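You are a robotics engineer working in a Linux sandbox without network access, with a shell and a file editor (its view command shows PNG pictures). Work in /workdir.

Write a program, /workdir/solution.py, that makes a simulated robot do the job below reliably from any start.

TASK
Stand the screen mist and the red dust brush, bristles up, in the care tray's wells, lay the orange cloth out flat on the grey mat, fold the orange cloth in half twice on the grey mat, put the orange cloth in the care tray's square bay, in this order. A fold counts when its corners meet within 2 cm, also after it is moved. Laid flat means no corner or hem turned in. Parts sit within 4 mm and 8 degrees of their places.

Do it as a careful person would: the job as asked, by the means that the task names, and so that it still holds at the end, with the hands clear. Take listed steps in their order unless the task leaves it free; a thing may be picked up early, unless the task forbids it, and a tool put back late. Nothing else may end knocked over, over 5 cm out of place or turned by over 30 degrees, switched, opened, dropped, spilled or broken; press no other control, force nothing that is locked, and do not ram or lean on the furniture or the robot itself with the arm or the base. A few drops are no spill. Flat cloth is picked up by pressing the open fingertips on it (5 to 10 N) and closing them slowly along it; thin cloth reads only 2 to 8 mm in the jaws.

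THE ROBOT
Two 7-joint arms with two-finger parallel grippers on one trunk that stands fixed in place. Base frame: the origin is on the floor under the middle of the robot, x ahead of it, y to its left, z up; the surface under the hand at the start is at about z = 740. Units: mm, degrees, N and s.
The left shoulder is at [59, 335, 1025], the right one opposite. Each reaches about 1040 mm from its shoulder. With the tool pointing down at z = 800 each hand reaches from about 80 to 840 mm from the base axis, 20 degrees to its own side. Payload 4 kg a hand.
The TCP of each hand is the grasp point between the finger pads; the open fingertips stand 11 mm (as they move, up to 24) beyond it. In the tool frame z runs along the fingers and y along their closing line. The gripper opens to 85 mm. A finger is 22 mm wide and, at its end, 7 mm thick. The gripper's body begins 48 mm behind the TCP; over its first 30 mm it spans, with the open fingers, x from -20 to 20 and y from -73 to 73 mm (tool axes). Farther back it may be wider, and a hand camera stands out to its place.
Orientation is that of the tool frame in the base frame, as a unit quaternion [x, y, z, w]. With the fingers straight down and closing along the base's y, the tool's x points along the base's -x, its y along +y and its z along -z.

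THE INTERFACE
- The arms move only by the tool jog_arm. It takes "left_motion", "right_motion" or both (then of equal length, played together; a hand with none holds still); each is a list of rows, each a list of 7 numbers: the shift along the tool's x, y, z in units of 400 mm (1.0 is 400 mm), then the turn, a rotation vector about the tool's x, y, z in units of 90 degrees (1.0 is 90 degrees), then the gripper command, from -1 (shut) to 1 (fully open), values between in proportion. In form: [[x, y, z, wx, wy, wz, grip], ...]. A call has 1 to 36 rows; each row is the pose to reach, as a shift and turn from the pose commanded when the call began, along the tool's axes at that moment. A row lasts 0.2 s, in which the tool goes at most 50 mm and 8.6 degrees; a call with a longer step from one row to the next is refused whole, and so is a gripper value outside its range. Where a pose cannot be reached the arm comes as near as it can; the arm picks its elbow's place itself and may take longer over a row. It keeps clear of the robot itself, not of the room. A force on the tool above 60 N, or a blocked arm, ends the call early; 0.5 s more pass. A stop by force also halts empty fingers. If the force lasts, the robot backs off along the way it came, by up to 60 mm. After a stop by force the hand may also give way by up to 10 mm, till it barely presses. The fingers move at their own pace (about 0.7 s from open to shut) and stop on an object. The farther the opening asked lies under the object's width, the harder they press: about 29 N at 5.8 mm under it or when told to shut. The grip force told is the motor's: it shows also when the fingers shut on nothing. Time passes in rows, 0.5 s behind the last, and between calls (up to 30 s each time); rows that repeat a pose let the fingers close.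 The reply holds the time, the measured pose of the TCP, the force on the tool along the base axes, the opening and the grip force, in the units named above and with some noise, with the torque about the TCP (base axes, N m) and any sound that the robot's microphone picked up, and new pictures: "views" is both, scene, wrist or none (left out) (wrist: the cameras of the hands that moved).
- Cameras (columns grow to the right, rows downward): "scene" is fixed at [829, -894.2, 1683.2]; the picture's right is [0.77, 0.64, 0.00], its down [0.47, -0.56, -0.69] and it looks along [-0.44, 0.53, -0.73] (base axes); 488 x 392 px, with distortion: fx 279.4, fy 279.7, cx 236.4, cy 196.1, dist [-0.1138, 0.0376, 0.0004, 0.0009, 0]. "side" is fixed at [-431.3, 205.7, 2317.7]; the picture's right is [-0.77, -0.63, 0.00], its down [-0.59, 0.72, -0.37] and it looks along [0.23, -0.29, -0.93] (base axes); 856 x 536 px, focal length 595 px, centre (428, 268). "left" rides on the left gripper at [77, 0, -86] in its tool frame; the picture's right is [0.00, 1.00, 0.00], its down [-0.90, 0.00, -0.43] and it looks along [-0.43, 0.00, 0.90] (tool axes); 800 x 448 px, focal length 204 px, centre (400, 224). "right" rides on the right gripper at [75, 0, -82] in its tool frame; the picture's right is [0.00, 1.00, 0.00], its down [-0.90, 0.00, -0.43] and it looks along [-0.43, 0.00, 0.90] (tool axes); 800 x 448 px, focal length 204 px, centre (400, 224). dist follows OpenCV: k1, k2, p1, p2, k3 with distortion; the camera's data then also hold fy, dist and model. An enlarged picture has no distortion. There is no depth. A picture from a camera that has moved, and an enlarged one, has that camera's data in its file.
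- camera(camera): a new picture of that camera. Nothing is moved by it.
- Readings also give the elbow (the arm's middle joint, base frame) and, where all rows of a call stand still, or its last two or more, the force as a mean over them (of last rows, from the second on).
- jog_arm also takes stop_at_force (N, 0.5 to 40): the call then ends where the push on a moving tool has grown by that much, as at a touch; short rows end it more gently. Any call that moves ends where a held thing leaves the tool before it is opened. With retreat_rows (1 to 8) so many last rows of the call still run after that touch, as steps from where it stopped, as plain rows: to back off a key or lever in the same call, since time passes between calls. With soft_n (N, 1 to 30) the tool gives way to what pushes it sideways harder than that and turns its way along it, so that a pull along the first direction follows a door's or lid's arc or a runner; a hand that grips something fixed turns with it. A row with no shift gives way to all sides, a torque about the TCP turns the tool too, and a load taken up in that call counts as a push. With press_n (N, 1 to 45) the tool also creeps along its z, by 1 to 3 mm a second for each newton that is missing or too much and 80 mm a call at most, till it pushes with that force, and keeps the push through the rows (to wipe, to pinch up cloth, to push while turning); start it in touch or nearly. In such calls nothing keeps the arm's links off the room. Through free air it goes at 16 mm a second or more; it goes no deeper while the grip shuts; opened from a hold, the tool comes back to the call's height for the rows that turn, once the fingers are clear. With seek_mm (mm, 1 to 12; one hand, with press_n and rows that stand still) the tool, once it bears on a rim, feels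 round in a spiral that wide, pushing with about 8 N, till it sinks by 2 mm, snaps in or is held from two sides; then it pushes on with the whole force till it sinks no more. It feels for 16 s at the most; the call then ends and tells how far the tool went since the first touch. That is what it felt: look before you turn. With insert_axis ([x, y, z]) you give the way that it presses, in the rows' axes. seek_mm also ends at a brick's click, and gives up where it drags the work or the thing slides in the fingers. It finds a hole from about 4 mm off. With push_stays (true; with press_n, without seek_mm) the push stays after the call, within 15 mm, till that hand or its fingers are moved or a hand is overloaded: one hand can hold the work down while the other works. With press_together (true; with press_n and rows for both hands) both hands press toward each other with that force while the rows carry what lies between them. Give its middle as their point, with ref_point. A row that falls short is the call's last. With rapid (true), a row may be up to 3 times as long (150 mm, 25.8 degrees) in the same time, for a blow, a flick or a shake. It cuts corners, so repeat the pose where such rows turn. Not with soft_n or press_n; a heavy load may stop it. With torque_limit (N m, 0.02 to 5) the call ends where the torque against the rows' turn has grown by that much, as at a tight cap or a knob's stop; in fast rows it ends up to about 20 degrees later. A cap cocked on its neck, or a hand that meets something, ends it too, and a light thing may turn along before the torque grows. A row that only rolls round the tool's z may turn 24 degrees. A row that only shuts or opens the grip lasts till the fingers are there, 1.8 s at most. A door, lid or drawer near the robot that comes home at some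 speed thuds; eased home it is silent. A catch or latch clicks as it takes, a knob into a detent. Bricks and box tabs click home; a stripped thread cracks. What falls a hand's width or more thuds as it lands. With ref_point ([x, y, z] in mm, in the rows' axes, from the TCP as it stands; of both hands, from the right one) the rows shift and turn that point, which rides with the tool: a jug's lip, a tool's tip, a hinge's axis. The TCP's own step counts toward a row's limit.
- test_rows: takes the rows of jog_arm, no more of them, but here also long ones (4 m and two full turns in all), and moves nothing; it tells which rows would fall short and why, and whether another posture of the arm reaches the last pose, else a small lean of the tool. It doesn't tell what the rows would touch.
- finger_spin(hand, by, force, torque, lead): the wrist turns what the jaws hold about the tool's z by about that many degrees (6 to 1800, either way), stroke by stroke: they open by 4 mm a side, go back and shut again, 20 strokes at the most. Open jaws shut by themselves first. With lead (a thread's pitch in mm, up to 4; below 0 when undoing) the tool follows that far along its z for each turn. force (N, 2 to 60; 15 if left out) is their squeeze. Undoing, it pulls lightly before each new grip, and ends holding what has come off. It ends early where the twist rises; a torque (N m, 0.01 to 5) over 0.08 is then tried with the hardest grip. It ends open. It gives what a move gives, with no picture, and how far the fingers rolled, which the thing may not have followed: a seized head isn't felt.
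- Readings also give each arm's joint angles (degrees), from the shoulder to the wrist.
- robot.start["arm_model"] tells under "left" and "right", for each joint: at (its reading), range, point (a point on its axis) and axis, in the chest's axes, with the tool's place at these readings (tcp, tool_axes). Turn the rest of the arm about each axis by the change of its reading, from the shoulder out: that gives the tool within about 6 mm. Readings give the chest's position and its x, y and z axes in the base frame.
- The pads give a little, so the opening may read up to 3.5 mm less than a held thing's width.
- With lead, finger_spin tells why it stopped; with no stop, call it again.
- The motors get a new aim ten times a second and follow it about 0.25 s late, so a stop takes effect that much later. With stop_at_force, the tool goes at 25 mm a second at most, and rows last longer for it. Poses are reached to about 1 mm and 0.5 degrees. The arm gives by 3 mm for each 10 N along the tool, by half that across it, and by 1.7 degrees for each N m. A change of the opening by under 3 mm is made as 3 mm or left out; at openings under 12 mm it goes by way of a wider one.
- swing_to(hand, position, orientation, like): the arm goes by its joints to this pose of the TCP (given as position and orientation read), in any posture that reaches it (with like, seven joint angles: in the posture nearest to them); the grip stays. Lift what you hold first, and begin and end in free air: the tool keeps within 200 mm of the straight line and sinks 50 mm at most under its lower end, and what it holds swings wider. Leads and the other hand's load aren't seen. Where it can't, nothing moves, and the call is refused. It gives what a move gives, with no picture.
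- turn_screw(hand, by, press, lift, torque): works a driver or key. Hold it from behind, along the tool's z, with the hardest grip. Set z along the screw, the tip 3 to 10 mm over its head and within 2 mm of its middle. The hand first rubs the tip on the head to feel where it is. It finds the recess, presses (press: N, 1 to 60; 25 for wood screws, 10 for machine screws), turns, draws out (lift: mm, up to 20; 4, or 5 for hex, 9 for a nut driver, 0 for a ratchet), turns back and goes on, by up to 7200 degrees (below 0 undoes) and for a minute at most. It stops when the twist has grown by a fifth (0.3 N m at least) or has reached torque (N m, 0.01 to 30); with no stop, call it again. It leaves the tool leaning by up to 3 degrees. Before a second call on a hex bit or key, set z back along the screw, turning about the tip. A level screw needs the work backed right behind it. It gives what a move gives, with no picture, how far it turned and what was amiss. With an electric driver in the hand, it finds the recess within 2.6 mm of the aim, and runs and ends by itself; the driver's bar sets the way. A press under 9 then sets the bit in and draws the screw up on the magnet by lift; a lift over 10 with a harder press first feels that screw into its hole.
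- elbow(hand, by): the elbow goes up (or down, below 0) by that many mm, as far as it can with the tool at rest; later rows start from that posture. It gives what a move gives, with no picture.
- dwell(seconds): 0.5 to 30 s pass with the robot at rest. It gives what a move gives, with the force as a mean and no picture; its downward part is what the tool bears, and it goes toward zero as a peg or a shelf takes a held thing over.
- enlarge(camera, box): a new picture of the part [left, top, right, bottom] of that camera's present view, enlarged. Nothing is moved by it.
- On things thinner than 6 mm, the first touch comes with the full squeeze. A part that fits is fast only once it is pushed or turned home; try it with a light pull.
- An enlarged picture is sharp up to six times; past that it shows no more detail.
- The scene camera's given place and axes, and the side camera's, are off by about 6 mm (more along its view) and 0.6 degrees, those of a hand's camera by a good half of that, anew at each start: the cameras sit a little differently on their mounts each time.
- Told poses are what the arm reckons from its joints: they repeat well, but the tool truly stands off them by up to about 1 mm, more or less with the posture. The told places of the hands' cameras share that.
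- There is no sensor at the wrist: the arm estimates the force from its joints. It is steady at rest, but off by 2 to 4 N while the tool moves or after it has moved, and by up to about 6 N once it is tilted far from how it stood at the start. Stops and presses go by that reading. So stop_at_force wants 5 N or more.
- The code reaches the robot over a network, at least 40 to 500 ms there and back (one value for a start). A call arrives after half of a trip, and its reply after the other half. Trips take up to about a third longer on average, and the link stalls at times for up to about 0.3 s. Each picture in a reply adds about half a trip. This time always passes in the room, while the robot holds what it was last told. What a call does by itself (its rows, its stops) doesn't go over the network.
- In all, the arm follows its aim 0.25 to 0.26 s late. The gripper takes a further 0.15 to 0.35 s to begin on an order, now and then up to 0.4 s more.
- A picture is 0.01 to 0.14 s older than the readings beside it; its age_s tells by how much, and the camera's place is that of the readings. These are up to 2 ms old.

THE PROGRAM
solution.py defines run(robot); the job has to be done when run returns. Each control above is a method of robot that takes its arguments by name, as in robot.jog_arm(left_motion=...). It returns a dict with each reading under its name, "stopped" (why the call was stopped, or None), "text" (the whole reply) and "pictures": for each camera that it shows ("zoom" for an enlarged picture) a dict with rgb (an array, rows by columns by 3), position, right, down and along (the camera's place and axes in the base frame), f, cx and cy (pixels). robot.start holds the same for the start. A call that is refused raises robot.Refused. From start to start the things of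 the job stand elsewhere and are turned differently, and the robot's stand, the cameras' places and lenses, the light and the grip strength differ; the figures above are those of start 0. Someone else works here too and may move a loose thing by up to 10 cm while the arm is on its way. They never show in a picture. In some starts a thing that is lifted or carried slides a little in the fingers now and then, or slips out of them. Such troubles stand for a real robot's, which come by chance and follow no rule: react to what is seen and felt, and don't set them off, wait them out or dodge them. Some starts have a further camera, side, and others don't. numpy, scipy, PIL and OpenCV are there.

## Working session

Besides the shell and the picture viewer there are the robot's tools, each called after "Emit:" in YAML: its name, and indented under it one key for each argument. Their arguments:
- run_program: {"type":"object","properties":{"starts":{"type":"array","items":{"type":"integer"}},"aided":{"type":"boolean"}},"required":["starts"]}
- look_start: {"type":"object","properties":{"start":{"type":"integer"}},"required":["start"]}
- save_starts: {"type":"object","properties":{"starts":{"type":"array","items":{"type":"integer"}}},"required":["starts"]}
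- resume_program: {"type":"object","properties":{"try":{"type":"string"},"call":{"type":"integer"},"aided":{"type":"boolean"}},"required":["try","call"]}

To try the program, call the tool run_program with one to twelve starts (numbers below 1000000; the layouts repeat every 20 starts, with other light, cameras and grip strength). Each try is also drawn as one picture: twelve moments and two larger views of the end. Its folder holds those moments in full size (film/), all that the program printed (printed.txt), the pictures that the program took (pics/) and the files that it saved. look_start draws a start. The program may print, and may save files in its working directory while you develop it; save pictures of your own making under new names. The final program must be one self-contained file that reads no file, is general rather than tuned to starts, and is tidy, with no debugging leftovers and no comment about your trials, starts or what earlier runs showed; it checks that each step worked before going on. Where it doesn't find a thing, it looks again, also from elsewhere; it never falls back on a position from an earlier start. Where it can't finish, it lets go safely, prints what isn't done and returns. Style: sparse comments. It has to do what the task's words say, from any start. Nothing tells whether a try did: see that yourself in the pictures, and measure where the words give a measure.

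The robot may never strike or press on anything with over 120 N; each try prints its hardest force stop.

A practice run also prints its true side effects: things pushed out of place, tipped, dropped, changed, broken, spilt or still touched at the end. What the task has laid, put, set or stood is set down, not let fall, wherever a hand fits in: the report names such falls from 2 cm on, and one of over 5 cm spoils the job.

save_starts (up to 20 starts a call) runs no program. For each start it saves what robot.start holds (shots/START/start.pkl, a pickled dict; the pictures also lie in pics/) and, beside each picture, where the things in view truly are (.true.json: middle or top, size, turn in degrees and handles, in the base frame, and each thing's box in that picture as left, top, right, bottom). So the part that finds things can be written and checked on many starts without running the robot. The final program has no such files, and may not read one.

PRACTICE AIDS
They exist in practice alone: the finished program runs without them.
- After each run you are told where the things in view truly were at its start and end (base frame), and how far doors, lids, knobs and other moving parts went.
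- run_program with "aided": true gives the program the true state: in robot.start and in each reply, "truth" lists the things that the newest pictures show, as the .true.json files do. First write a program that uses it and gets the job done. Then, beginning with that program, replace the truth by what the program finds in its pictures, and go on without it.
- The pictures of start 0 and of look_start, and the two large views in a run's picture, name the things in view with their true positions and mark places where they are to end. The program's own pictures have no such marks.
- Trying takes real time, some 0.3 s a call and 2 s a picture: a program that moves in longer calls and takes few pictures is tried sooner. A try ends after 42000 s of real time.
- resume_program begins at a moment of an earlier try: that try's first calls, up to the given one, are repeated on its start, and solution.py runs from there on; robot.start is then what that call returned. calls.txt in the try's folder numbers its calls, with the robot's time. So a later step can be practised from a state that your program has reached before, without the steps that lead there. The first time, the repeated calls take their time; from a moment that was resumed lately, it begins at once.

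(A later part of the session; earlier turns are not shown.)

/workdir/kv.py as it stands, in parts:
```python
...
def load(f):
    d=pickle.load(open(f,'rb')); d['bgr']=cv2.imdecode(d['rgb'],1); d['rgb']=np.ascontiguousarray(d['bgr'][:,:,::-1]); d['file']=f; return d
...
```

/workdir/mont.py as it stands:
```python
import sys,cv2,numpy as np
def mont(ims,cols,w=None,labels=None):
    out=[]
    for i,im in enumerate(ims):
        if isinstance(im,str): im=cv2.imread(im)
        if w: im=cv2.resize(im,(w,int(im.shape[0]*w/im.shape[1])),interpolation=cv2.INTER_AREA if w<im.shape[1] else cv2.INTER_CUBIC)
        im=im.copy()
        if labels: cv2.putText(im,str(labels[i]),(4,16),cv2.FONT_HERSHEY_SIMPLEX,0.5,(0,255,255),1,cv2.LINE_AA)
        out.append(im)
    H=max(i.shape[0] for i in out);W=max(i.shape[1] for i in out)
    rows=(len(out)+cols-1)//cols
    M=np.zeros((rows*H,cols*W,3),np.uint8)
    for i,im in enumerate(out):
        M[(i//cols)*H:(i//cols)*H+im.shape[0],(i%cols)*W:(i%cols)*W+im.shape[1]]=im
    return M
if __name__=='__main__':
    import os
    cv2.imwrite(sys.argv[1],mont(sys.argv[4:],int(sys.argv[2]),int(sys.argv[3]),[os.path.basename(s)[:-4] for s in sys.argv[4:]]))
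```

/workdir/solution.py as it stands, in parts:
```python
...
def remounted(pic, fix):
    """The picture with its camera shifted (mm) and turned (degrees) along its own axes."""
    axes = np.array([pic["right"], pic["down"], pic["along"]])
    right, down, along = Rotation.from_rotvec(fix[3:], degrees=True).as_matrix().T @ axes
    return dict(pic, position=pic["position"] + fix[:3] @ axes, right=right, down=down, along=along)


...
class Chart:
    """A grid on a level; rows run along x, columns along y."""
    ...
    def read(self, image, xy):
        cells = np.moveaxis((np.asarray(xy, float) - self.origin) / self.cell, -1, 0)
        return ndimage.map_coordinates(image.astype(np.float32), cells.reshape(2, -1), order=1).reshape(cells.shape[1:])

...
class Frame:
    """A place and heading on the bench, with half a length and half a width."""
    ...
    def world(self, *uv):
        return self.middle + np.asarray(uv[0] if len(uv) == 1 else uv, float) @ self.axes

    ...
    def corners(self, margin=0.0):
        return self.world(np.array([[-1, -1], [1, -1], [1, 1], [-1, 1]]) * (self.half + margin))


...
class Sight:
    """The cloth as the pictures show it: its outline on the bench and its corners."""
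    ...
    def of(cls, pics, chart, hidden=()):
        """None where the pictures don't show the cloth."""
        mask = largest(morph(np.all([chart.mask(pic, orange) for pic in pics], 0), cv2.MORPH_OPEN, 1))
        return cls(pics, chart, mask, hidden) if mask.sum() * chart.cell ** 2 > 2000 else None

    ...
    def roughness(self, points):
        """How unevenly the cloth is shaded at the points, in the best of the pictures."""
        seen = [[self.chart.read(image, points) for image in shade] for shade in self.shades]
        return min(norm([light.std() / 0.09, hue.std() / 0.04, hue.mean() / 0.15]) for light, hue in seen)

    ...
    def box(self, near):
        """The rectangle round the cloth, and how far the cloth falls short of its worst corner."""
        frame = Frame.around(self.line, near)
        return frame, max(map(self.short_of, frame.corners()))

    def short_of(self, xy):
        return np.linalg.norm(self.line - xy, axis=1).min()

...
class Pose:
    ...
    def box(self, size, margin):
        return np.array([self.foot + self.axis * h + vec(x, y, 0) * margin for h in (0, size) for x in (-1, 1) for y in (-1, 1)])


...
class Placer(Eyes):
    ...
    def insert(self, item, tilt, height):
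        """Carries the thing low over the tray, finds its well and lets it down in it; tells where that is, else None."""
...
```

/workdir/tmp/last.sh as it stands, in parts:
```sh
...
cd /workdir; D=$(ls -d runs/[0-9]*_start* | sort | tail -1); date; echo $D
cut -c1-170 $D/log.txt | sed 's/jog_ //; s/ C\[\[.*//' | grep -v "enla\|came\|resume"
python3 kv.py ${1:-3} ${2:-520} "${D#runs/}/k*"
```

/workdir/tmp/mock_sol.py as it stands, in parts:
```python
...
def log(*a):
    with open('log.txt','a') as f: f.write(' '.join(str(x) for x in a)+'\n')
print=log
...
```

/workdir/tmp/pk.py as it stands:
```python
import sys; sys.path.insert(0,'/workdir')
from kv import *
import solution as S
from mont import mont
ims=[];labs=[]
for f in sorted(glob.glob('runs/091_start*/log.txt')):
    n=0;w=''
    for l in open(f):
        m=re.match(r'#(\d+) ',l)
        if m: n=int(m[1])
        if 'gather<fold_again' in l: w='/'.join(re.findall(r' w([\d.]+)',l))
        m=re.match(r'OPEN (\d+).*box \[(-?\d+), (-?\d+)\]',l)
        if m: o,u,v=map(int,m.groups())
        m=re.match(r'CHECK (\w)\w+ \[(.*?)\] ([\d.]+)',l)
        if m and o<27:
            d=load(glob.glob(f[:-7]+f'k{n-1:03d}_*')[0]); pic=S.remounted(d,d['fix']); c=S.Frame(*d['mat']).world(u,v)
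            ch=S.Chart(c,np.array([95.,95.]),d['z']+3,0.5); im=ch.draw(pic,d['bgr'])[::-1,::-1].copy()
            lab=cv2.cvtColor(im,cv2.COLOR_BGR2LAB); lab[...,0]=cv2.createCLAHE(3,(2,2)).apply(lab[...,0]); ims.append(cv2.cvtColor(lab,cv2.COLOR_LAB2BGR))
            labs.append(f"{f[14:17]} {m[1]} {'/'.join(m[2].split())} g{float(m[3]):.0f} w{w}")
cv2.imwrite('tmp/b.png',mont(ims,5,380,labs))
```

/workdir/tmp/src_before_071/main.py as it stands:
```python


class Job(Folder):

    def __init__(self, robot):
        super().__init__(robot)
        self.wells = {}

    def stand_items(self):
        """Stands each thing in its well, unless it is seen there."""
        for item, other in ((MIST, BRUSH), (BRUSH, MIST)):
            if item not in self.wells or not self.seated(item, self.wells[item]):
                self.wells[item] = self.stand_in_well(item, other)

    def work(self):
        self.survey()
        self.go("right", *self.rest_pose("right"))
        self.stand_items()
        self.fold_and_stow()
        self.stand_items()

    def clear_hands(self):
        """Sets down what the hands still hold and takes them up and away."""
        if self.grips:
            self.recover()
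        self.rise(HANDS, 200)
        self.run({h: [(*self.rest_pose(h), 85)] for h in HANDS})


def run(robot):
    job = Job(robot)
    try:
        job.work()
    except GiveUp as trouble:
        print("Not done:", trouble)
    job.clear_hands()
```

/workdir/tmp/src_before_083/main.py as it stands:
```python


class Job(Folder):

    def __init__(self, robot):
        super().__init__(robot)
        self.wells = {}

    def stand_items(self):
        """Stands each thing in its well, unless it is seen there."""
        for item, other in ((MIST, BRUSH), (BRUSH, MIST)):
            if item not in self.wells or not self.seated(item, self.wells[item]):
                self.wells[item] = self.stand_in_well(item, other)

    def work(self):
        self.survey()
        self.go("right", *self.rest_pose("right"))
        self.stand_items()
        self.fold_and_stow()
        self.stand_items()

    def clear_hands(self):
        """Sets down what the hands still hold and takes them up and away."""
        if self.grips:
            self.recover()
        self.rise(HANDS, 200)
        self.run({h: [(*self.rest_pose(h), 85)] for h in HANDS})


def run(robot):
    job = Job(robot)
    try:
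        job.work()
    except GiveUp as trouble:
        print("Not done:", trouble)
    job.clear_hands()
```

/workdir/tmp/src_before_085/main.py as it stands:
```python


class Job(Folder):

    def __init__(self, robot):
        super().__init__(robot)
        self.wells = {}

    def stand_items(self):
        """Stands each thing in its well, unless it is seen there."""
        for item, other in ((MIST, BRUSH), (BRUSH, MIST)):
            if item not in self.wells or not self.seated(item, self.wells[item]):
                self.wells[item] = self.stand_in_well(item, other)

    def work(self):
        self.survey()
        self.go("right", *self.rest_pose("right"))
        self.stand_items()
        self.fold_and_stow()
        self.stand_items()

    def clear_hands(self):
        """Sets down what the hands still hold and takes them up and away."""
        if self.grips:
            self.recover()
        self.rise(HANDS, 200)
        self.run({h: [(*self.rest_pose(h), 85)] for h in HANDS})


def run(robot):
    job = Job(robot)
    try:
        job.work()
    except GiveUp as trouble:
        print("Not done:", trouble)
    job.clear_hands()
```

View /workdir/tmp/b.png

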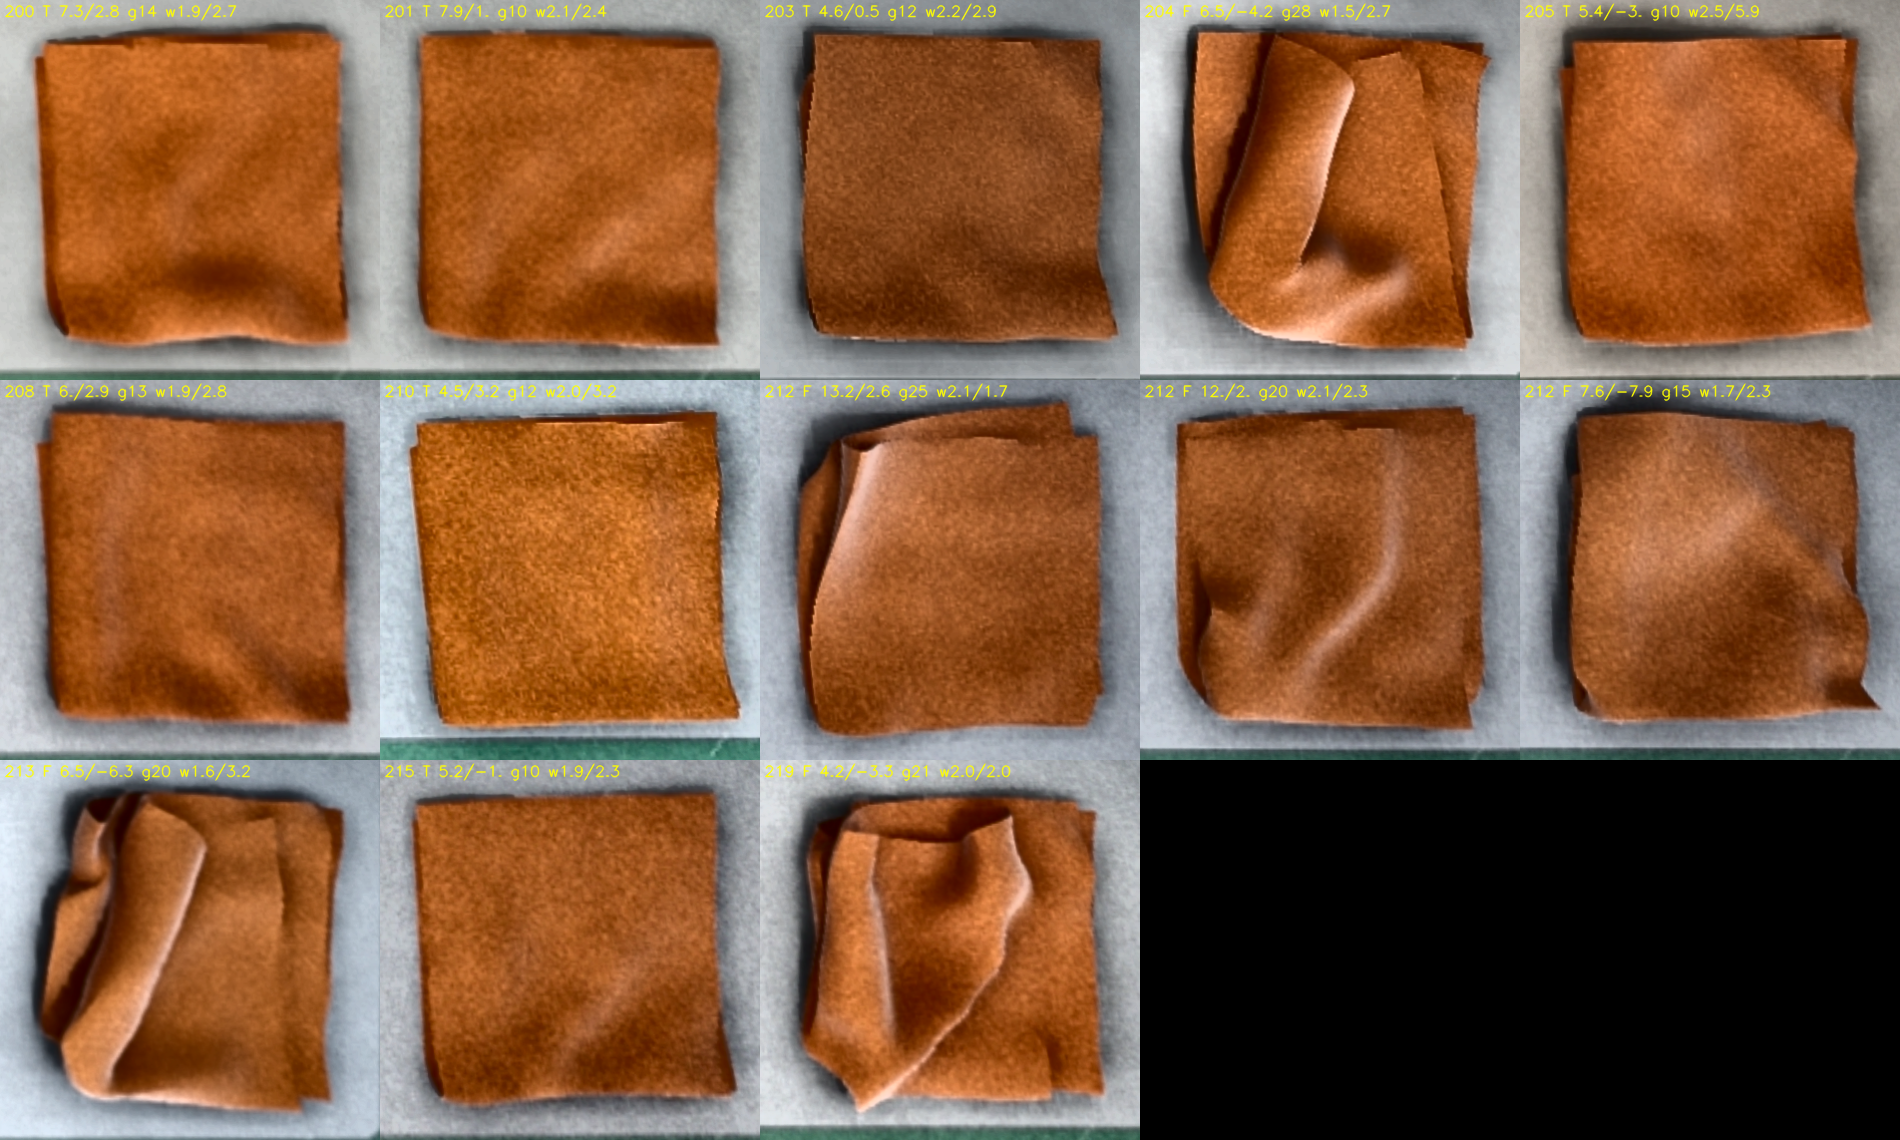

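View /workdir/tmp/a.png

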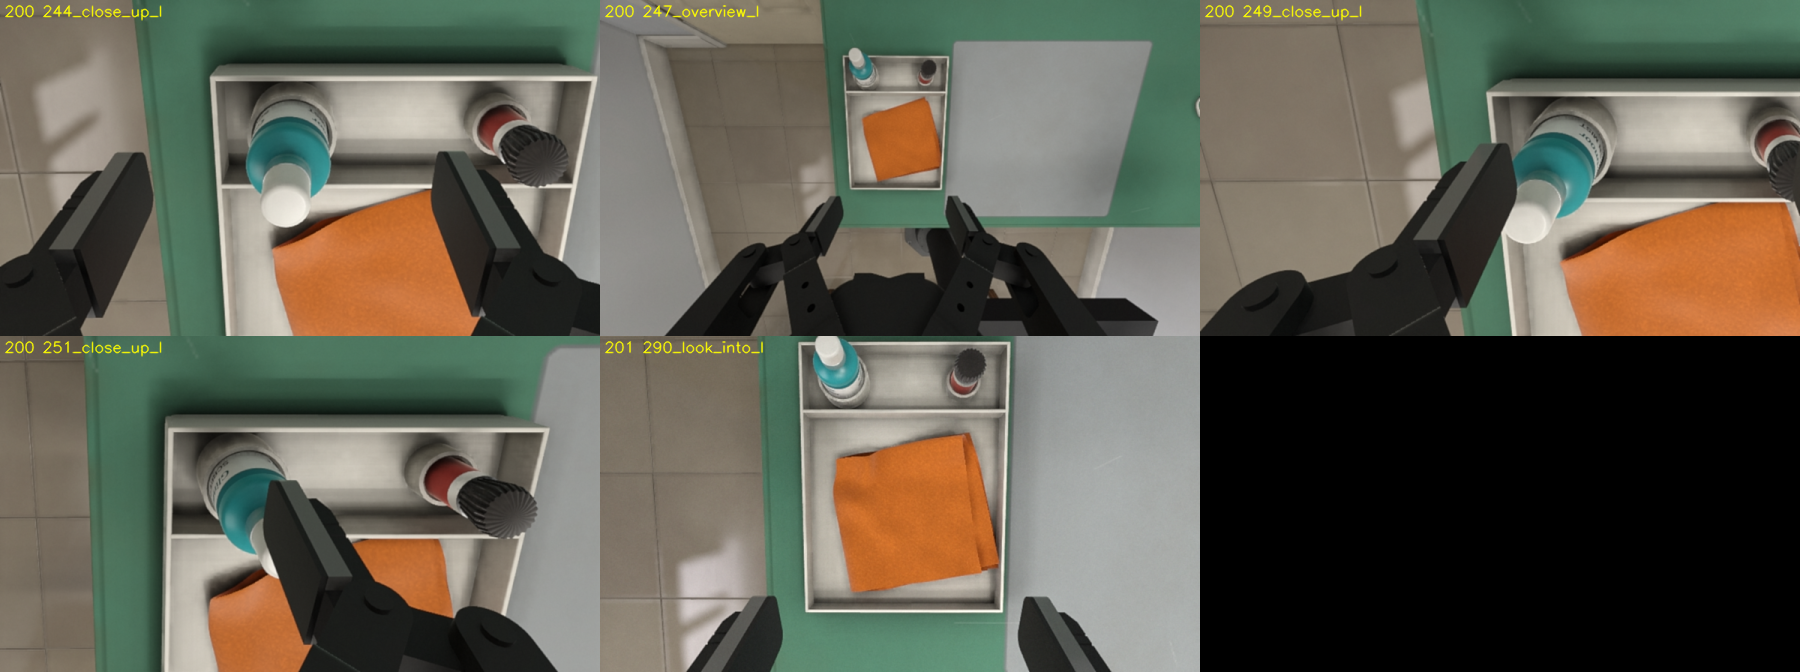

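```bash
cd /workdir && for s in 213 219 203; do echo == $s; awk '/>> fold_once True/{f=1} f&&/^#/&&!/enla|came/{print} />> fold_again/{if(f)exit}' runs/091_start$s/log.txt | sed 's/jog_ //; s/ T[-0-9.]* r[-0-9.]*//g; s/\/[0-9]* / /' | tail -12 | cut -c1-150; done; sed -n '321,326p' runs/091_start200/log.txt | cut -c1-150; grep "^TRAY" runs/091_start200/log.txt | head -5; sed -e "s#runs/091_start\*#runs/0[78][014]_start*#" -e 's#m=re.match(r.CHECK.*#m=re.match(r"CHECK (\\w)\\w+ \\[(.*?)\\] ([\\d.]+).*spread (\\d+)",l)#' -e 's#w{w}")#w{w} s{m[4]}")#' -e 's#ims,5,380#ims,6,315#' -e 's#if m and o<27:#if m and o<27 and int(m[4])<100:#' -e 's#{f\[14:17\]} {m\[1\]} ##' tmp/pk.py > tmp/pk2.py; python3 tmp/pk2.py
```

```text
== 213
#330 595.6s bare_lower_layer<fold_again | r [566,-104,764] [-91,-22,0] w46.5 F[-1,-2,10]
#331 597.6s lean_on_crease<fold_again | l [566,31,782] [89,-14,0] w46.5 F[1,-1,0]
#333 598.8s lean_on_crease<fold_again | l [566,27,766] [89,-14,0] w46.5 F[2,0,2]
#334 600.4s fold_again<fold_twice | l [567,26,764] [89,-14,0] w46.7 F[0,2,7] | r [566,-104,764] [-91,-22,0] w46.5 F[0,0,8]
#335 606.3s gather<fold_again | l [567,25,767] [89,-14,0] w1.6 F[-3,-1,10] | r [563,-104,766] [-91,-22,0] w3.9 F[-4,1,9]
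#336 607.5s gather<fold_again | l [566,26,783] [89,-14,0] w1.6 F[2,-1,2] | r [564,-105,782] [-91,-22,0] w3.2 F[-2,2,-1]
#337 609.1s stretch<fold_again | l [566,32,784] [89,-14,0] w1.6 F[2,-4,2] | r [564,-111,782] [-91,-22,0] w3.2 F[-1,5,-1]
#338 610.3s carry<fold_again | l [566,32,818] [89,-14,0] w1.6 F[2,-4,2] | r [563,-111,817] [-91,-22,0] w3.2 F[-1,3,0]
#340 612.2s carry<lay_ridge | l [567,32,901] [89,-14,0] w1.6 F[0,-4,0] | r [564,-111,901] [-91,-22,0] w3.2 F[0,4,-1]
#341 614.2s carry<lay_down | l [673,-66,921] [90,-14,0] w1.6 F[2,-3,1] | r [672,-210,924] [-90,-22,0] w3.2 F[-1,4,-1]
#342 618.5s carry<lay_down | l [415,-64,779] [90,-14,-20] w1.6 F[2,-6,2] | r [417,-208,778] [-90,-22,17] w3.2 F[0,5,0]
#343 621.5s lay_down<lay_ridge | l [369,-63,836] [90,-14,-20] w40.0 F[1,-1,2] | r [372,-208,835] [-90,-22,11] w40.0 F[1,0,-1]
== 219
#285 576.3s bare_lower_layer<fold_again | r [574,38,764] [-90,-22,0] w46.9 F[1,-1,8]
#286 578.5s lean_on_crease<fold_again | l [570,179,782] [91,-14,0] w46.5 F[0,1,-2]
#288 580.0s lean_on_crease<fold_again | l [569,170,767] [91,-14,0] w46.5 F[1,-1,-1]
#289 581.8s fold_again<fold_twice | l [570,169,764] [91,-14,0] w46.9 F[0,0,7] | r [574,38,764] [-90,-22,0] w46.9 F[1,-1,7]
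#290 590.6s gather<fold_again | l [575,170,769] [91,-14,-1] w2.0 F[4,3,7] | r [575,38,768] [-90,-22,1] w4.3 F[3,1,9]
#291 592.4s gather<fold_again | l [569,169,782] [91,-14,0] w2.0 F[0,2,-1] | r [572,39,780] [-89,-22,0] w2.0 F[0,2,1]
#292 594.2s stretch<fold_again | l [568,174,783] [91,-14,0] w2.0 F[1,-3,-2] | r [571,34,781] [-89,-22,0] w2.0 F[1,6,0]
#293 595.6s carry<fold_again | l [568,174,818] [91,-14,0] w2.0 F[0,-4,-1] | r [571,34,816] [-89,-22,0] w2.0 F[1,5,0]
#295 597.7s carry<lay_ridge | l [569,173,898] [91,-14,0] w2.0 F[0,-3,-2] | r [572,34,898] [-89,-22,0] w2.0 F[0,5,1]
#296 600.1s carry<lay_down | l [671,84,920] [90,-14,0] w2.0 F[-1,-4,-4] | r [670,-55,920] [-90,-22,0] w2.0 F[0,4,1]
#297 604.5s carry<lay_down | l [417,85,778] [89,-14,-21] w2.3 F[2,-5,-1] | r [416,-56,777] [-91,-22,20] w2.0 F[2,4,0]
#298 607.7s lay_down<lay_ridge | l [367,86,836] [89,-13,-19] w40.3 F[-1,-1,-2] | r [369,-56,838] [-90,-22,20] w39.9 F[1,1,-1]
== 203
#193 375.2s bare_lower_layer<fold_again | r [622,-154,765] [-90,-22,0] w46.8 F[-2,-2,9]
#194 377.3s lean_on_crease<fold_again | l [619,-19,783] [90,-14,0] w46.4 F[-1,0,1]
#196 379.0s lean_on_crease<fold_again | l [620,-23,768] [90,-14,0] w46.4 F[0,0,2]
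#197 380.7s fold_again<fold_twice | l [621,-23,764] [90,-14,0] w46.4 F[-2,1,7] | r [622,-154,765] [-90,-22,0] w46.4 F[-2,-1,7]
#198 387.6s gather<fold_again | l [621,-25,767] [90,-14,0] w2.2 F[-1,-1,7] | r [622,-154,768] [-90,-23,0] w2.9 F[-3,-1,7]
#199 388.9s gather<fold_again | l [620,-24,782] [90,-14,0] w2.2 F[-1,-1,0] | r [620,-155,783] [-90,-22,0] w2.9 F[-3,0,1]
#200 390.7s stretch<fold_again | l [620,-18,784] [90,-14,0] w2.2 F[-1,-5,0] | r [620,-160,783] [-90,-22,0] w2.9 F[-2,5,1]
#201 392.1s carry<fold_again | l [620,-18,818] [90,-14,0] w2.2 F[-1,-4,0] | r [620,-160,818] [-90,-22,0] w2.9 F[-2,3,0]
#203 394.3s carry<lay_ridge | l [620,-18,900] [91,-14,0] w2.2 F[0,-4,0] | r [621,-160,901] [-90,-22,0] w2.9 F[-2,3,0]
#204 396.6s carry<lay_down | l [715,-116,924] [90,-14,-15] w2.2 F[-3,-4,0] | r [721,-258,924] [-90,-22,0] w2.9 F[-3,2,1]
#205 401.0s carry<lay_down | l [467,-115,778] [90,-14,-20] w2.2 F[-1,-3,2] | r [465,-258,779] [-90,-22,20] w2.9 F[-1,3,2]
#206 404.1s lay_down<lay_ridge | l [420,-114,837] [90,-14,-20] w40.0 F[-1,-1,0] | r [420,-257,839] [-90,-22,20] w39.6 F[-2,-2,0]
#242 488.7s/4062 jog_ stand<<lambda> | r [470,-260,1070] [0,12,0] w85.1 F[1,-1,0]
#243 490.9s/4069 jog_ close_up<seated | l [811,324,871] [0,10,0] w85.1 F[0,-1,0]
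#244 Nones/4070 enla close_up<seated
SEATED False
#245 492.2s/4075 jog_ rise<overview | l [811,322,889] [0,12,0] w85.1 F[0,-1,0]
#246 494.2s/4082 jog_ overview<see_tray | l [608,266,980] [0,15,0] w85.1 F[-1,-2,-1]
TRAY [686.7 265.3] -0.0
TRAY [686.6 266.8] -0.1
TRAY [684.8 266.9] -0.1
TRAY [686.1 270.1] -0.5
TRAY [685.5 269.9] -0.5
```

View /workdir/tmp/b.png

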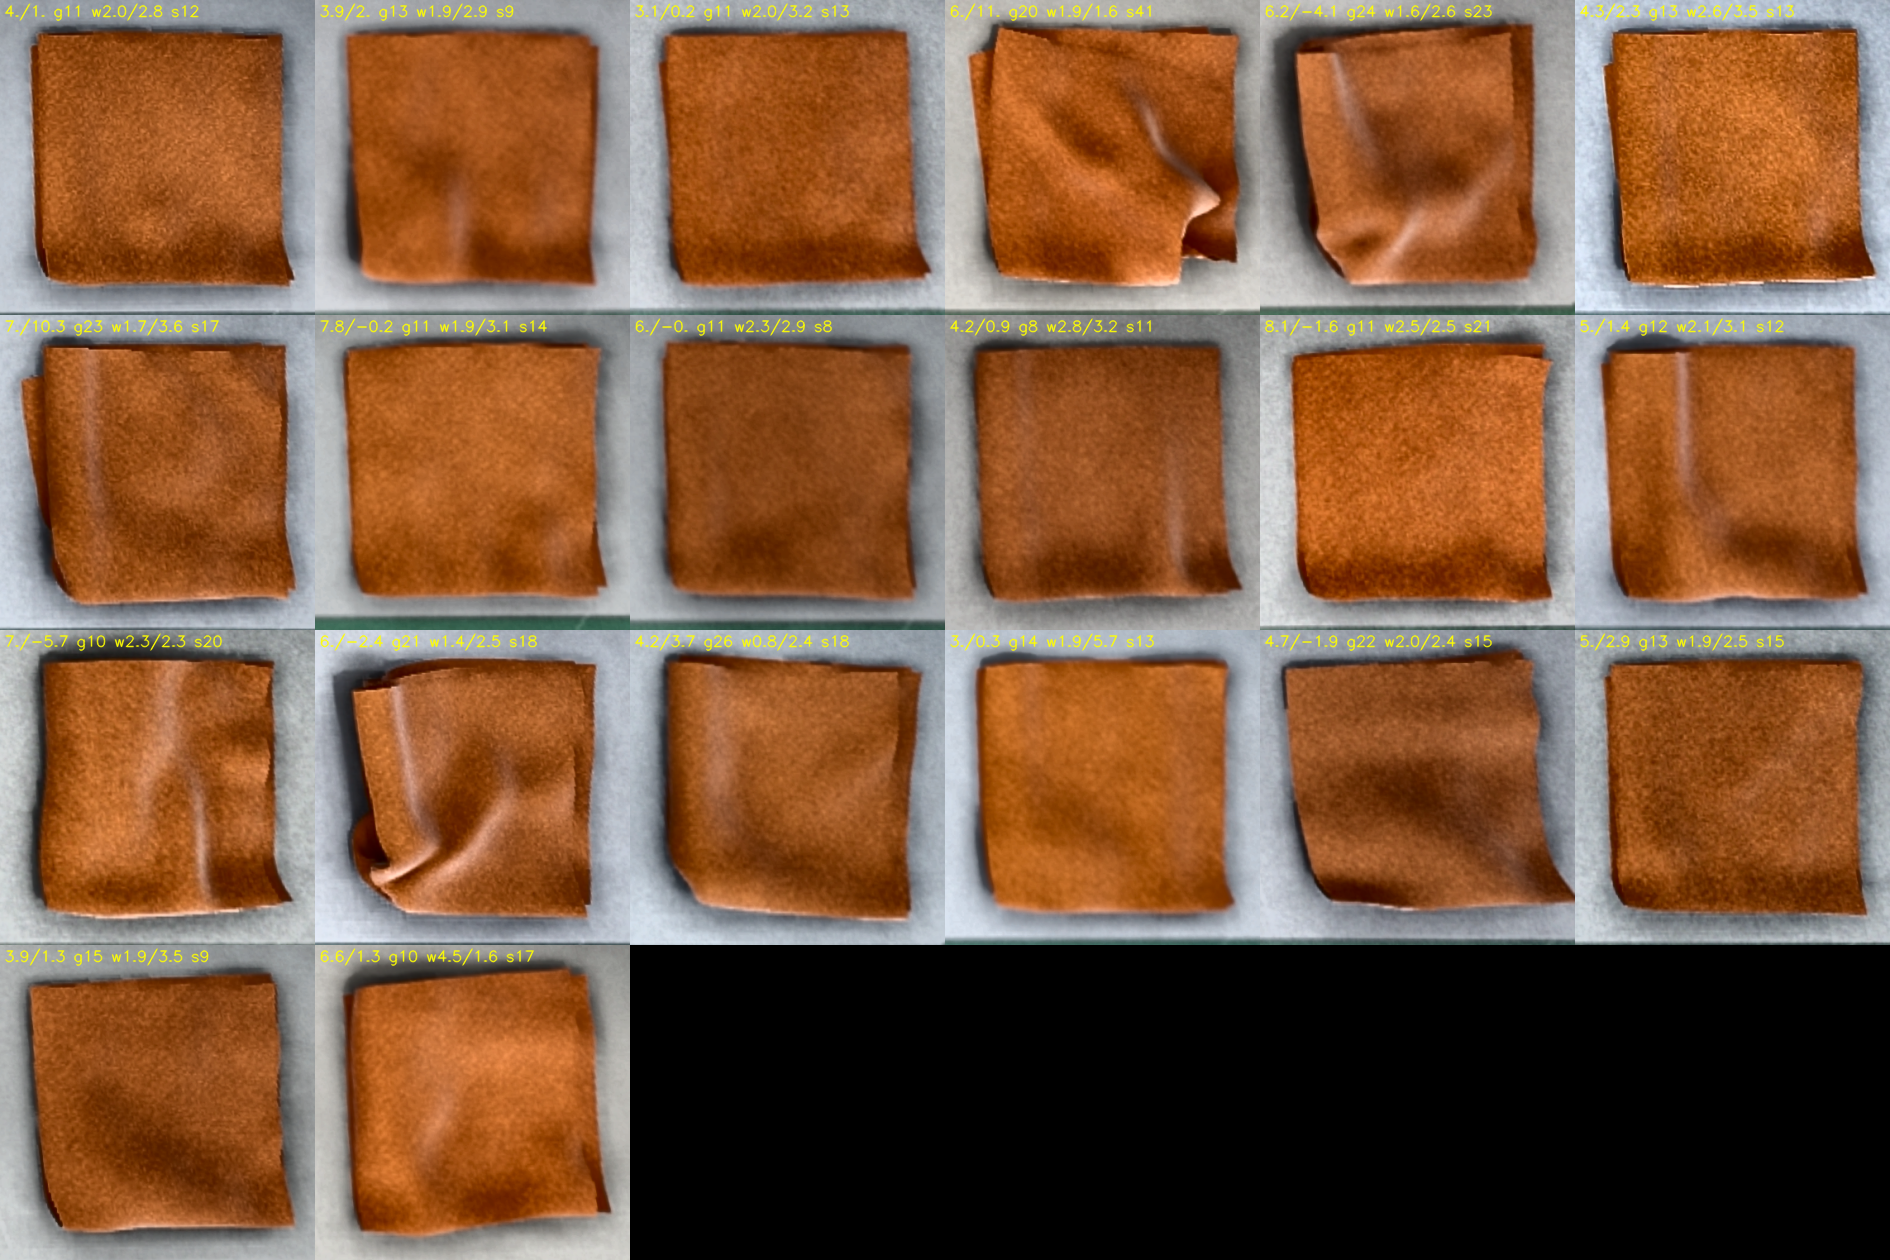

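```bash
cd /workdir && for f in runs/091_start*/log.txt; do grep -v "^#" $f | grep -B3 "^   PINCH left" | grep -A1 "^OPEN 9[3-9]" | grep "^OPEN 9[3-9]" | sed "s#^#${f:14:3} #"; done; echo; cat > tmp/gate.py <<'E'
import sys; sys.path.insert(0,'/workdir')
from kv import *
import solution as S
for f in sorted(glob.glob('runs/0[789][014]_start*/log.txt')):
    n=0;w=''
    for l in open(f):
        m=re.match(r'#(\d+) ',l)
        if m: n=int(m[1])
        if 'gather<fold_again' in l: w='/'.join(re.findall(r' w([\d.]+)',l))
        m=re.match(r'OPEN (\d+).*box \[(-?\d+), (-?\d+)\]',l)
        if m: o,u,v=map(int,m.groups())
        m=re.match(r'CHECK (\w)\w+ \[(.*?)\] ([\d.]+).*spread (\d+)',l)
        if m and o<27 and int(m[4])<100:
            ds=[load(glob.glob(f[:-7]+f'k{k:03d}_*')[0]) for k in(n-1,n)]; pics=[S.remounted(d,d['fix']) for d in ds]; mat=S.Frame(*ds[0]['mat'])
            s=S.Sight.of(pics,S.Chart(mat.world(u,v),np.array([120.,120.]),ds[0]['z']+1)); fr,gap=s.box(mat.angle)
            g=np.mgrid[-1:1:41j,-1:1:41j].reshape(2,-1).T
            allp=fr.world(g*(fr.half-10)); cor=fr.world(np.array([fr.half[0]-32,-fr.half[1]+32])+g*22)
            def edge(P):
                out=[]
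                for light,hue in s.shades:
                    gy,gx=np.gradient(light); out.append(np.percentile(s.chart.read(np.hypot(gx,gy),P),98))
                return max(out)
            print(f[5:8],f[14:-8],m[1],'/'.join(m[2].split()),'gaps',[int(s.short_of(p)) for p in fr.corners()],'w',w,'s',m[4],'rough %.2f %.2f edge %.3f %.3f open %.3f'%(s.roughness(allp),s.roughness(cor),edge(allp),edge(cor),s.open))
E
python3 tmp/gate.py
```

```text
200 OPEN 98/0 box [-15, 1] 0 [149.4, 149.2] gap 6.2 fill 0.981
201 OPEN 94/0 box [-3, 18] 4 [148.5, 149.4] gap 25.5 fill 0.942
201 OPEN 95/0 box [3, 19] 3 [148.9, 149.4] gap 21.8 fill 0.950
201 OPEN 98/0 box [-4, -1] 2 [150.2, 149.5] gap 7.8 fill 0.972
201 OPEN 94/0 box [-2, 12] 4 [149.3, 148.7] gap 17.7 fill 0.948
201 OPEN 95/0 box [2, 13] 4 [149.0, 149.4] gap 15.8 fill 0.954
201 OPEN 97/0 box [-3, 6] -3 [150.3, 149.3] gap 8.4 fill 0.963
203 OPEN 96/0 box [-6, 4] 0 [149.0, 149.4] gap 26.2 fill 0.957
203 OPEN 95/0 box [-2, 8] 0 [148.0, 149.8] gap 23.9 fill 0.958
203 OPEN 97/0 box [2, 0] 4 [150.1, 148.0] gap 7.2 fill 0.978
204 OPEN 96/0 box [-3, 4] 0 [147.9, 148.4] gap 4.1 fill 0.979
204 OPEN 97/0 box [-10, -2] 0 [149.1, 148.4] gap 17.9 fill 0.982
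204 OPEN 98/0 box [-4, -2] 0 [148.1, 149.1] gap 18.0 fill 0.987
204 OPEN 97/0 box [11, -2] 0 [148.1, 148.7] gap 5.1 fill 0.978
205 OPEN 94/0 box [-1, 4] -9 [147.5, 150.2] gap 26.9 fill 0.944
205 OPEN 96/0 box [-6, 7] 1 [148.6, 150.0] gap 7.2 fill 0.966
205 OPEN 97/0 box [-8, -9] 0 [149.5, 147.4] gap 14.5 fill 0.980
205 OPEN 98/0 box [-4, -8] 0 [150.0, 147.7] gap 10.4 fill 0.985
205 OPEN 95/0 box [-20, 7] 1 [148.0, 148.7] gap 18.5 fill 0.963
205 OPEN 96/0 box [-11, 3] 1 [148.3, 148.6] gap 19.8 fill 0.968
205 OPEN 97/0 box [3, 9] 4 [148.8, 150.3] gap 6.8 fill 0.972
208 OPEN 95/0 box [0, 7] 0 [148.2, 148.0] gap 21.2 fill 0.967
208 OPEN 96/0 box [6, 6] 1 [148.6, 148.7] gap 16.5 fill 0.972
208 OPEN 95/0 box [-8, -13] 4 [147.4, 148.2] gap 5.9 fill 0.975
210 OPEN 94/0 box [-9, -8] 5 [149.3, 148.3] gap 25.6 fill 0.944
210 OPEN 94/0 box [-2, -10] 6 [148.1, 147.9] gap 19.4 fill 0.954
210 OPEN 98/0 box [1, -3] 0 [149.0, 148.8] gap 3.3 fill 0.984
212 OPEN 95/0 box [-9, 10] 1 [148.9, 148.9] gap 13.5 fill 0.956
212 OPEN 95/0 box [-4, 10] 1 [149.4, 148.0] gap 12.0 fill 0.963
212 OPEN 97/0 box [-7, -6] 0 [149.6, 147.4] gap 5.9 fill 0.983
212 OPEN 95/0 box [1, 2] 0 [148.8, 147.9] gap 8.3 fill 0.961
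212 OPEN 96/0 box [-2, 7] 0 [148.6, 149.1] gap 6.9 fill 0.966
213 OPEN 95/0 box [-8, 0] 1 [150.1, 147.7] gap 33.0 fill 0.955
213 OPEN 97/0 box [-6, 0] 0 [150.5, 148.0] gap 34.1 fill 0.967
213 OPEN 98/0 box [4, -8] -3 [149.1, 149.5] gap 3.9 fill 0.980
213 OPEN 94/0 box [-4, 1] 0 [150.5, 148.0] gap 7.1 fill 0.944
213 OPEN 95/0 box [-2, 2] 0 [149.7, 149.0] gap 5.8 fill 0.948
213 OPEN 97/0 box [2, -3] -2 [151.1, 148.0] gap 8.1 fill 0.973
214 OPEN 96/0 box [-16, 2] 0 [149.0, 148.6] gap 5.8 fill 0.965
215 OPEN 97/0 box [-23, 0] 0 [148.5, 149.2] gap 6.7 fill 0.979
219 OPEN 96/0 box [-15, 2] 0 [149.9, 148.2] gap 28.6 fill 0.964
219 OPEN 94/0 box [-8, 10] 1 [147.6, 147.6] gap 28.2 fill 0.968
219 OPEN 95/0 box [9, 3] 0 [149.3, 147.5] gap 8.7 fill 0.962

070 84 T 4./1. gaps [4, 3, 4, 10] w 2.0/2.8 s 12 rough 0.51 0.40 edge 0.013 0.013 open 0.254
070 85 T 3.9/2. gaps [11, 7, 3, 12] w 1.9/2.9 s 9 rough 0.57 0.26 edge 0.012 0.009 open 0.246
070 87 T 3.1/0.2 gaps [5, 3, 4, 10] w 2.0/3.2 s 13 rough 0.53 0.14 edge 0.011 0.010 open 0.248
070 88 F 6./11. gaps [20, 5, 16, 19] w 1.9/1.6 s 41 rough 2.58 0.40 edge 0.056 0.013 open 0.249
070 91 F 6.2/-4.1 gaps [15, 2, 9, 24] w 1.6/2.6 s 23 rough 1.27 0.62 edge 0.068 0.051 open 0.235
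071 102 T 4.3/2.3 gaps [6, 2, 6, 13] w 2.6/3.5 s 13 rough 0.61 0.29 edge 0.015 0.011 open 0.249
071 103 F 7./10.3 gaps [7, 4, 13, 23] w 1.7/3.6 s 17 rough 1.28 0.46 edge 0.067 0.017 open 0.258
071 104 T 7.8/-0.2 gaps [6, 4, 5, 11] w 1.9/3.1 s 14 rough 0.39 0.27 edge 0.010 0.010 open 0.254
071 105 T 6./-0. gaps [6, 4, 3, 11] w 2.3/2.9 s 8 rough 0.31 0.27 edge 0.010 0.010 open 0.250
071 112 T 4.2/0.9 gaps [6, 5, 3, 8] w 2.8/3.2 s 11 rough 0.75 0.28 edge 0.015 0.010 open 0.252
071 113 T 8.1/-1.6 gaps [9, 5, 7, 10] w 2.5/2.5 s 21 rough 0.62 0.31 edge 0.015 0.019 open 0.251
071 114 T 5./1.4 gaps [5, 4, 6, 12] w 2.1/3.1 s 12 rough 1.44 0.30 edge 0.017 0.024 open 0.252
071 116 T 7./-5.7 gaps [10, 3, 6, 8] w 2.3/2.3 s 20 rough 0.92 0.43 edge 0.021 0.015 open 0.242
071 86 F 6./-2.4 gaps [11, 2, 18, 21] w 1.4/2.5 s 18 rough 1.02 0.37 edge 0.128 0.024 open 0.236
071 89 F 4.2/3.7 gaps [9, 3, 6, 25] w 0.8/2.4 s 18 rough 0.81 0.58 edge 0.028 0.043 open 0.246
084 122 T 3./0.3 gaps [7, 1, 4, 13] w 1.9/5.7 s 13 rough 0.49 0.26 edge 0.010 0.009 open 0.248
084 123 F 4.7/-1.9 gaps [6, 5, 2, 21] w 2.0/2.4 s 15 rough 1.12 0.44 edge 0.030 0.013 open 0.239
084 125 T 5./2.9 gaps [6, 4, 5, 13] w 1.9/2.5 s 15 rough 0.55 0.20 edge 0.015 0.012 open 0.255
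084 137 T 3.9/1.3 gaps [4, 6, 5, 14] w 1.9/3.5 s 9 rough 0.77 0.33 edge 0.013 0.011 open 0.249
084 139 T 6.6/1.3 gaps [10, 7, 9, 7] w 4.5/1.6 s 17 rough 0.78 0.56 edge 0.017 0.025 open 0.251
091 200 T 7.3/2.8 gaps [9, 4, 6, 14] w 1.9/2.7 s 0 rough 0.82 0.20 edge 0.016 0.012 open 0.256
091 201 T 7.9/1. gaps [10, 5, 2, 10] w 2.1/2.4 s 0 rough 0.60 0.24 edge 0.014 0.010 open 0.256
091 203 T 4.6/0.5 gaps [3, 2, 6, 11] w 2.2/2.9 s 0 rough 0.50 0.40 edge 0.014 0.015 open 0.249
091 204 F 6.5/-4.2 gaps [10, 1, 5, 27] w 1.5/2.7 s 0 rough 2.08 0.52 edge 0.149 0.034 open 0.234
091 205 T 5.4/-3. gaps [10, 3, 6, 9] w 2.5/5.9 s 0 rough 0.71 0.79 edge 0.015 0.021 open 0.245
091 208 T 6./2.9 gaps [8, 4, 8, 14] w 1.9/2.8 s 0 rough 0.75 0.41 edge 0.021 0.013 open 0.250
091 210 T 4.5/3.2 gaps [6, 2, 4, 11] w 2.0/3.2 s 0 rough 0.52 0.44 edge 0.012 0.014 open 0.253
091 212 F 13.2/2.6 gaps [10, 12, 25, 10] w 2.1/1.7 s 0 rough 1.01 0.80 edge 0.106 0.052 open 0.254
091 212 F 12./2. gaps [13, 6, 8, 20] w 2.1/2.3 s 0 rough 0.79 0.45 edge 0.048 0.024 open 0.258
091 212 F 7.6/-7.9 gaps [15, 7, 6, 11] w 1.7/2.3 s 0 rough 1.18 0.28 edge 0.020 0.015 open 0.234
091 213 F 6.5/-6.3 gaps [9, 4, 19, 19] w 1.6/3.2 s 0 rough 2.00 0.64 edge 0.147 0.052 open 0.231
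091 215 T 5.2/-1. gaps [5, 3, 3, 10] w 1.9/2.3 s 0 rough 0.67 0.21 edge 0.013 0.012 open 0.249
091 219 F 4.2/-3.3 gaps [8, 7, 16, 20] w 2.0/2.0 s 0 rough 1.94 1.60 edge 0.099 0.082 open 0.231
```

```bash
cd /workdir; wc -l src/*.py solution.py; cat src/main.py; cat build.sh
```

```text
   201 src/base.py
    78 src/bench.py
    84 src/blog.py
   397 src/cloth.py
    22 src/const.py
    50 src/dev.py
    22 src/exp1.py
    16 src/exp10.py
     9 src/exp11.py
     6 src/exp12.py
    44 src/exp13.py
    18 src/exp14.py
    26 src/exp15.py
    23 src/exp16.py
    29 src/exp17.py
    26 src/exp18.py
    23 src/exp19.py
    12 src/exp2.py
    20 src/exp20.py
     9 src/exp21.py
     7 src/exp22.py
    26 src/exp23.py
    33 src/exp24.py
    33 src/exp25.py
    39 src/exp26.py
    44 src/exp27.py
    42 src/exp28.py
     9 src/exp29.py
    19 src/exp3.py
    20 src/exp30.py
    37 src/exp31.py
     7 src/exp32.py
     6 src/exp33.py
    10 src/exp34.py
    27 src/exp35.py
    28 src/exp36.py
    27 src/exp37.py
    30 src/exp38.py
    28 src/exp39.py
    17 src/exp4.py
    28 src/exp40.py
    24 src/exp41.py
     5 src/exp42.py
     7 src/exp43.py
    26 src/exp44.py
    32 src/exp5.py
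    58 src/exp6.py
    65 src/exp7.py
    74 src/exp8.py
    89 src/exp9.py
   210 src/fold.py
     6 src/guard.py
   251 src/items.py
    40 src/main.py
    17 src/resume.py
    98 src/rig.py
   110 src/shape.py
     9 src/t.py
   153 src/tray.py
   135 src/vis.py
    71 src/xlib.py
  1695 solution.py
  4807 total


class Job(Folder):

    def __init__(self, robot):
        super().__init__(robot)
        self.wells = {}
        self.steps = [("find the mat", self.survey),
                      ("stand the screen mist in its well", lambda: self.stand(MIST, BRUSH)),
                      ("stand the dust brush in its well", lambda: self.stand(BRUSH, MIST)),
                      ("fold the cloth and put it in the bay", self.fold_and_stow),
                      ("see that the screen mist still stands", lambda: self.stand(MIST, BRUSH)),
                      ("see that the dust brush still stands", lambda: self.stand(BRUSH, MIST))]

    def stand(self, item, other):
        """Stands the thing in its well, unless it is seen there."""
        self.go("right", *self.rest_pose("right"))
        if item not in self.wells or not self.seated(item, self.wells[item]):
            self.wells[item] = self.stand_in_well(item, other)

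    def work(self):
        while self.steps:
            self.steps[0][1]()
            del self.steps[0]

    def clear_hands(self):
        """Sets down what the hands still hold and takes them up and away."""
        if self.grips:
            self.recover()
        self.rise(HANDS, 200)
        self.run({h: [(*self.rest_pose(h), 85)] for h in HANDS})


def run(robot):
    job = Job(robot)
    try:
        job.work()
    except (GiveUp, robot.Refused) as trouble:
        print(f"Stopped: {trouble}. Not done: {'; '.join(name for name, _ in job.steps)}.")
    job.clear_hands()
#!/bin/bash
cd /workdir/src; L=""; for f in base const vis shape bench rig tray items cloth fold main; do [ -f $f.py ] && L="$L $f.py"; done
cat $L $(for a in "$@"; do echo $a.py; done) > ../solution.py; python3 -m py_compile ../solution.py; date
```

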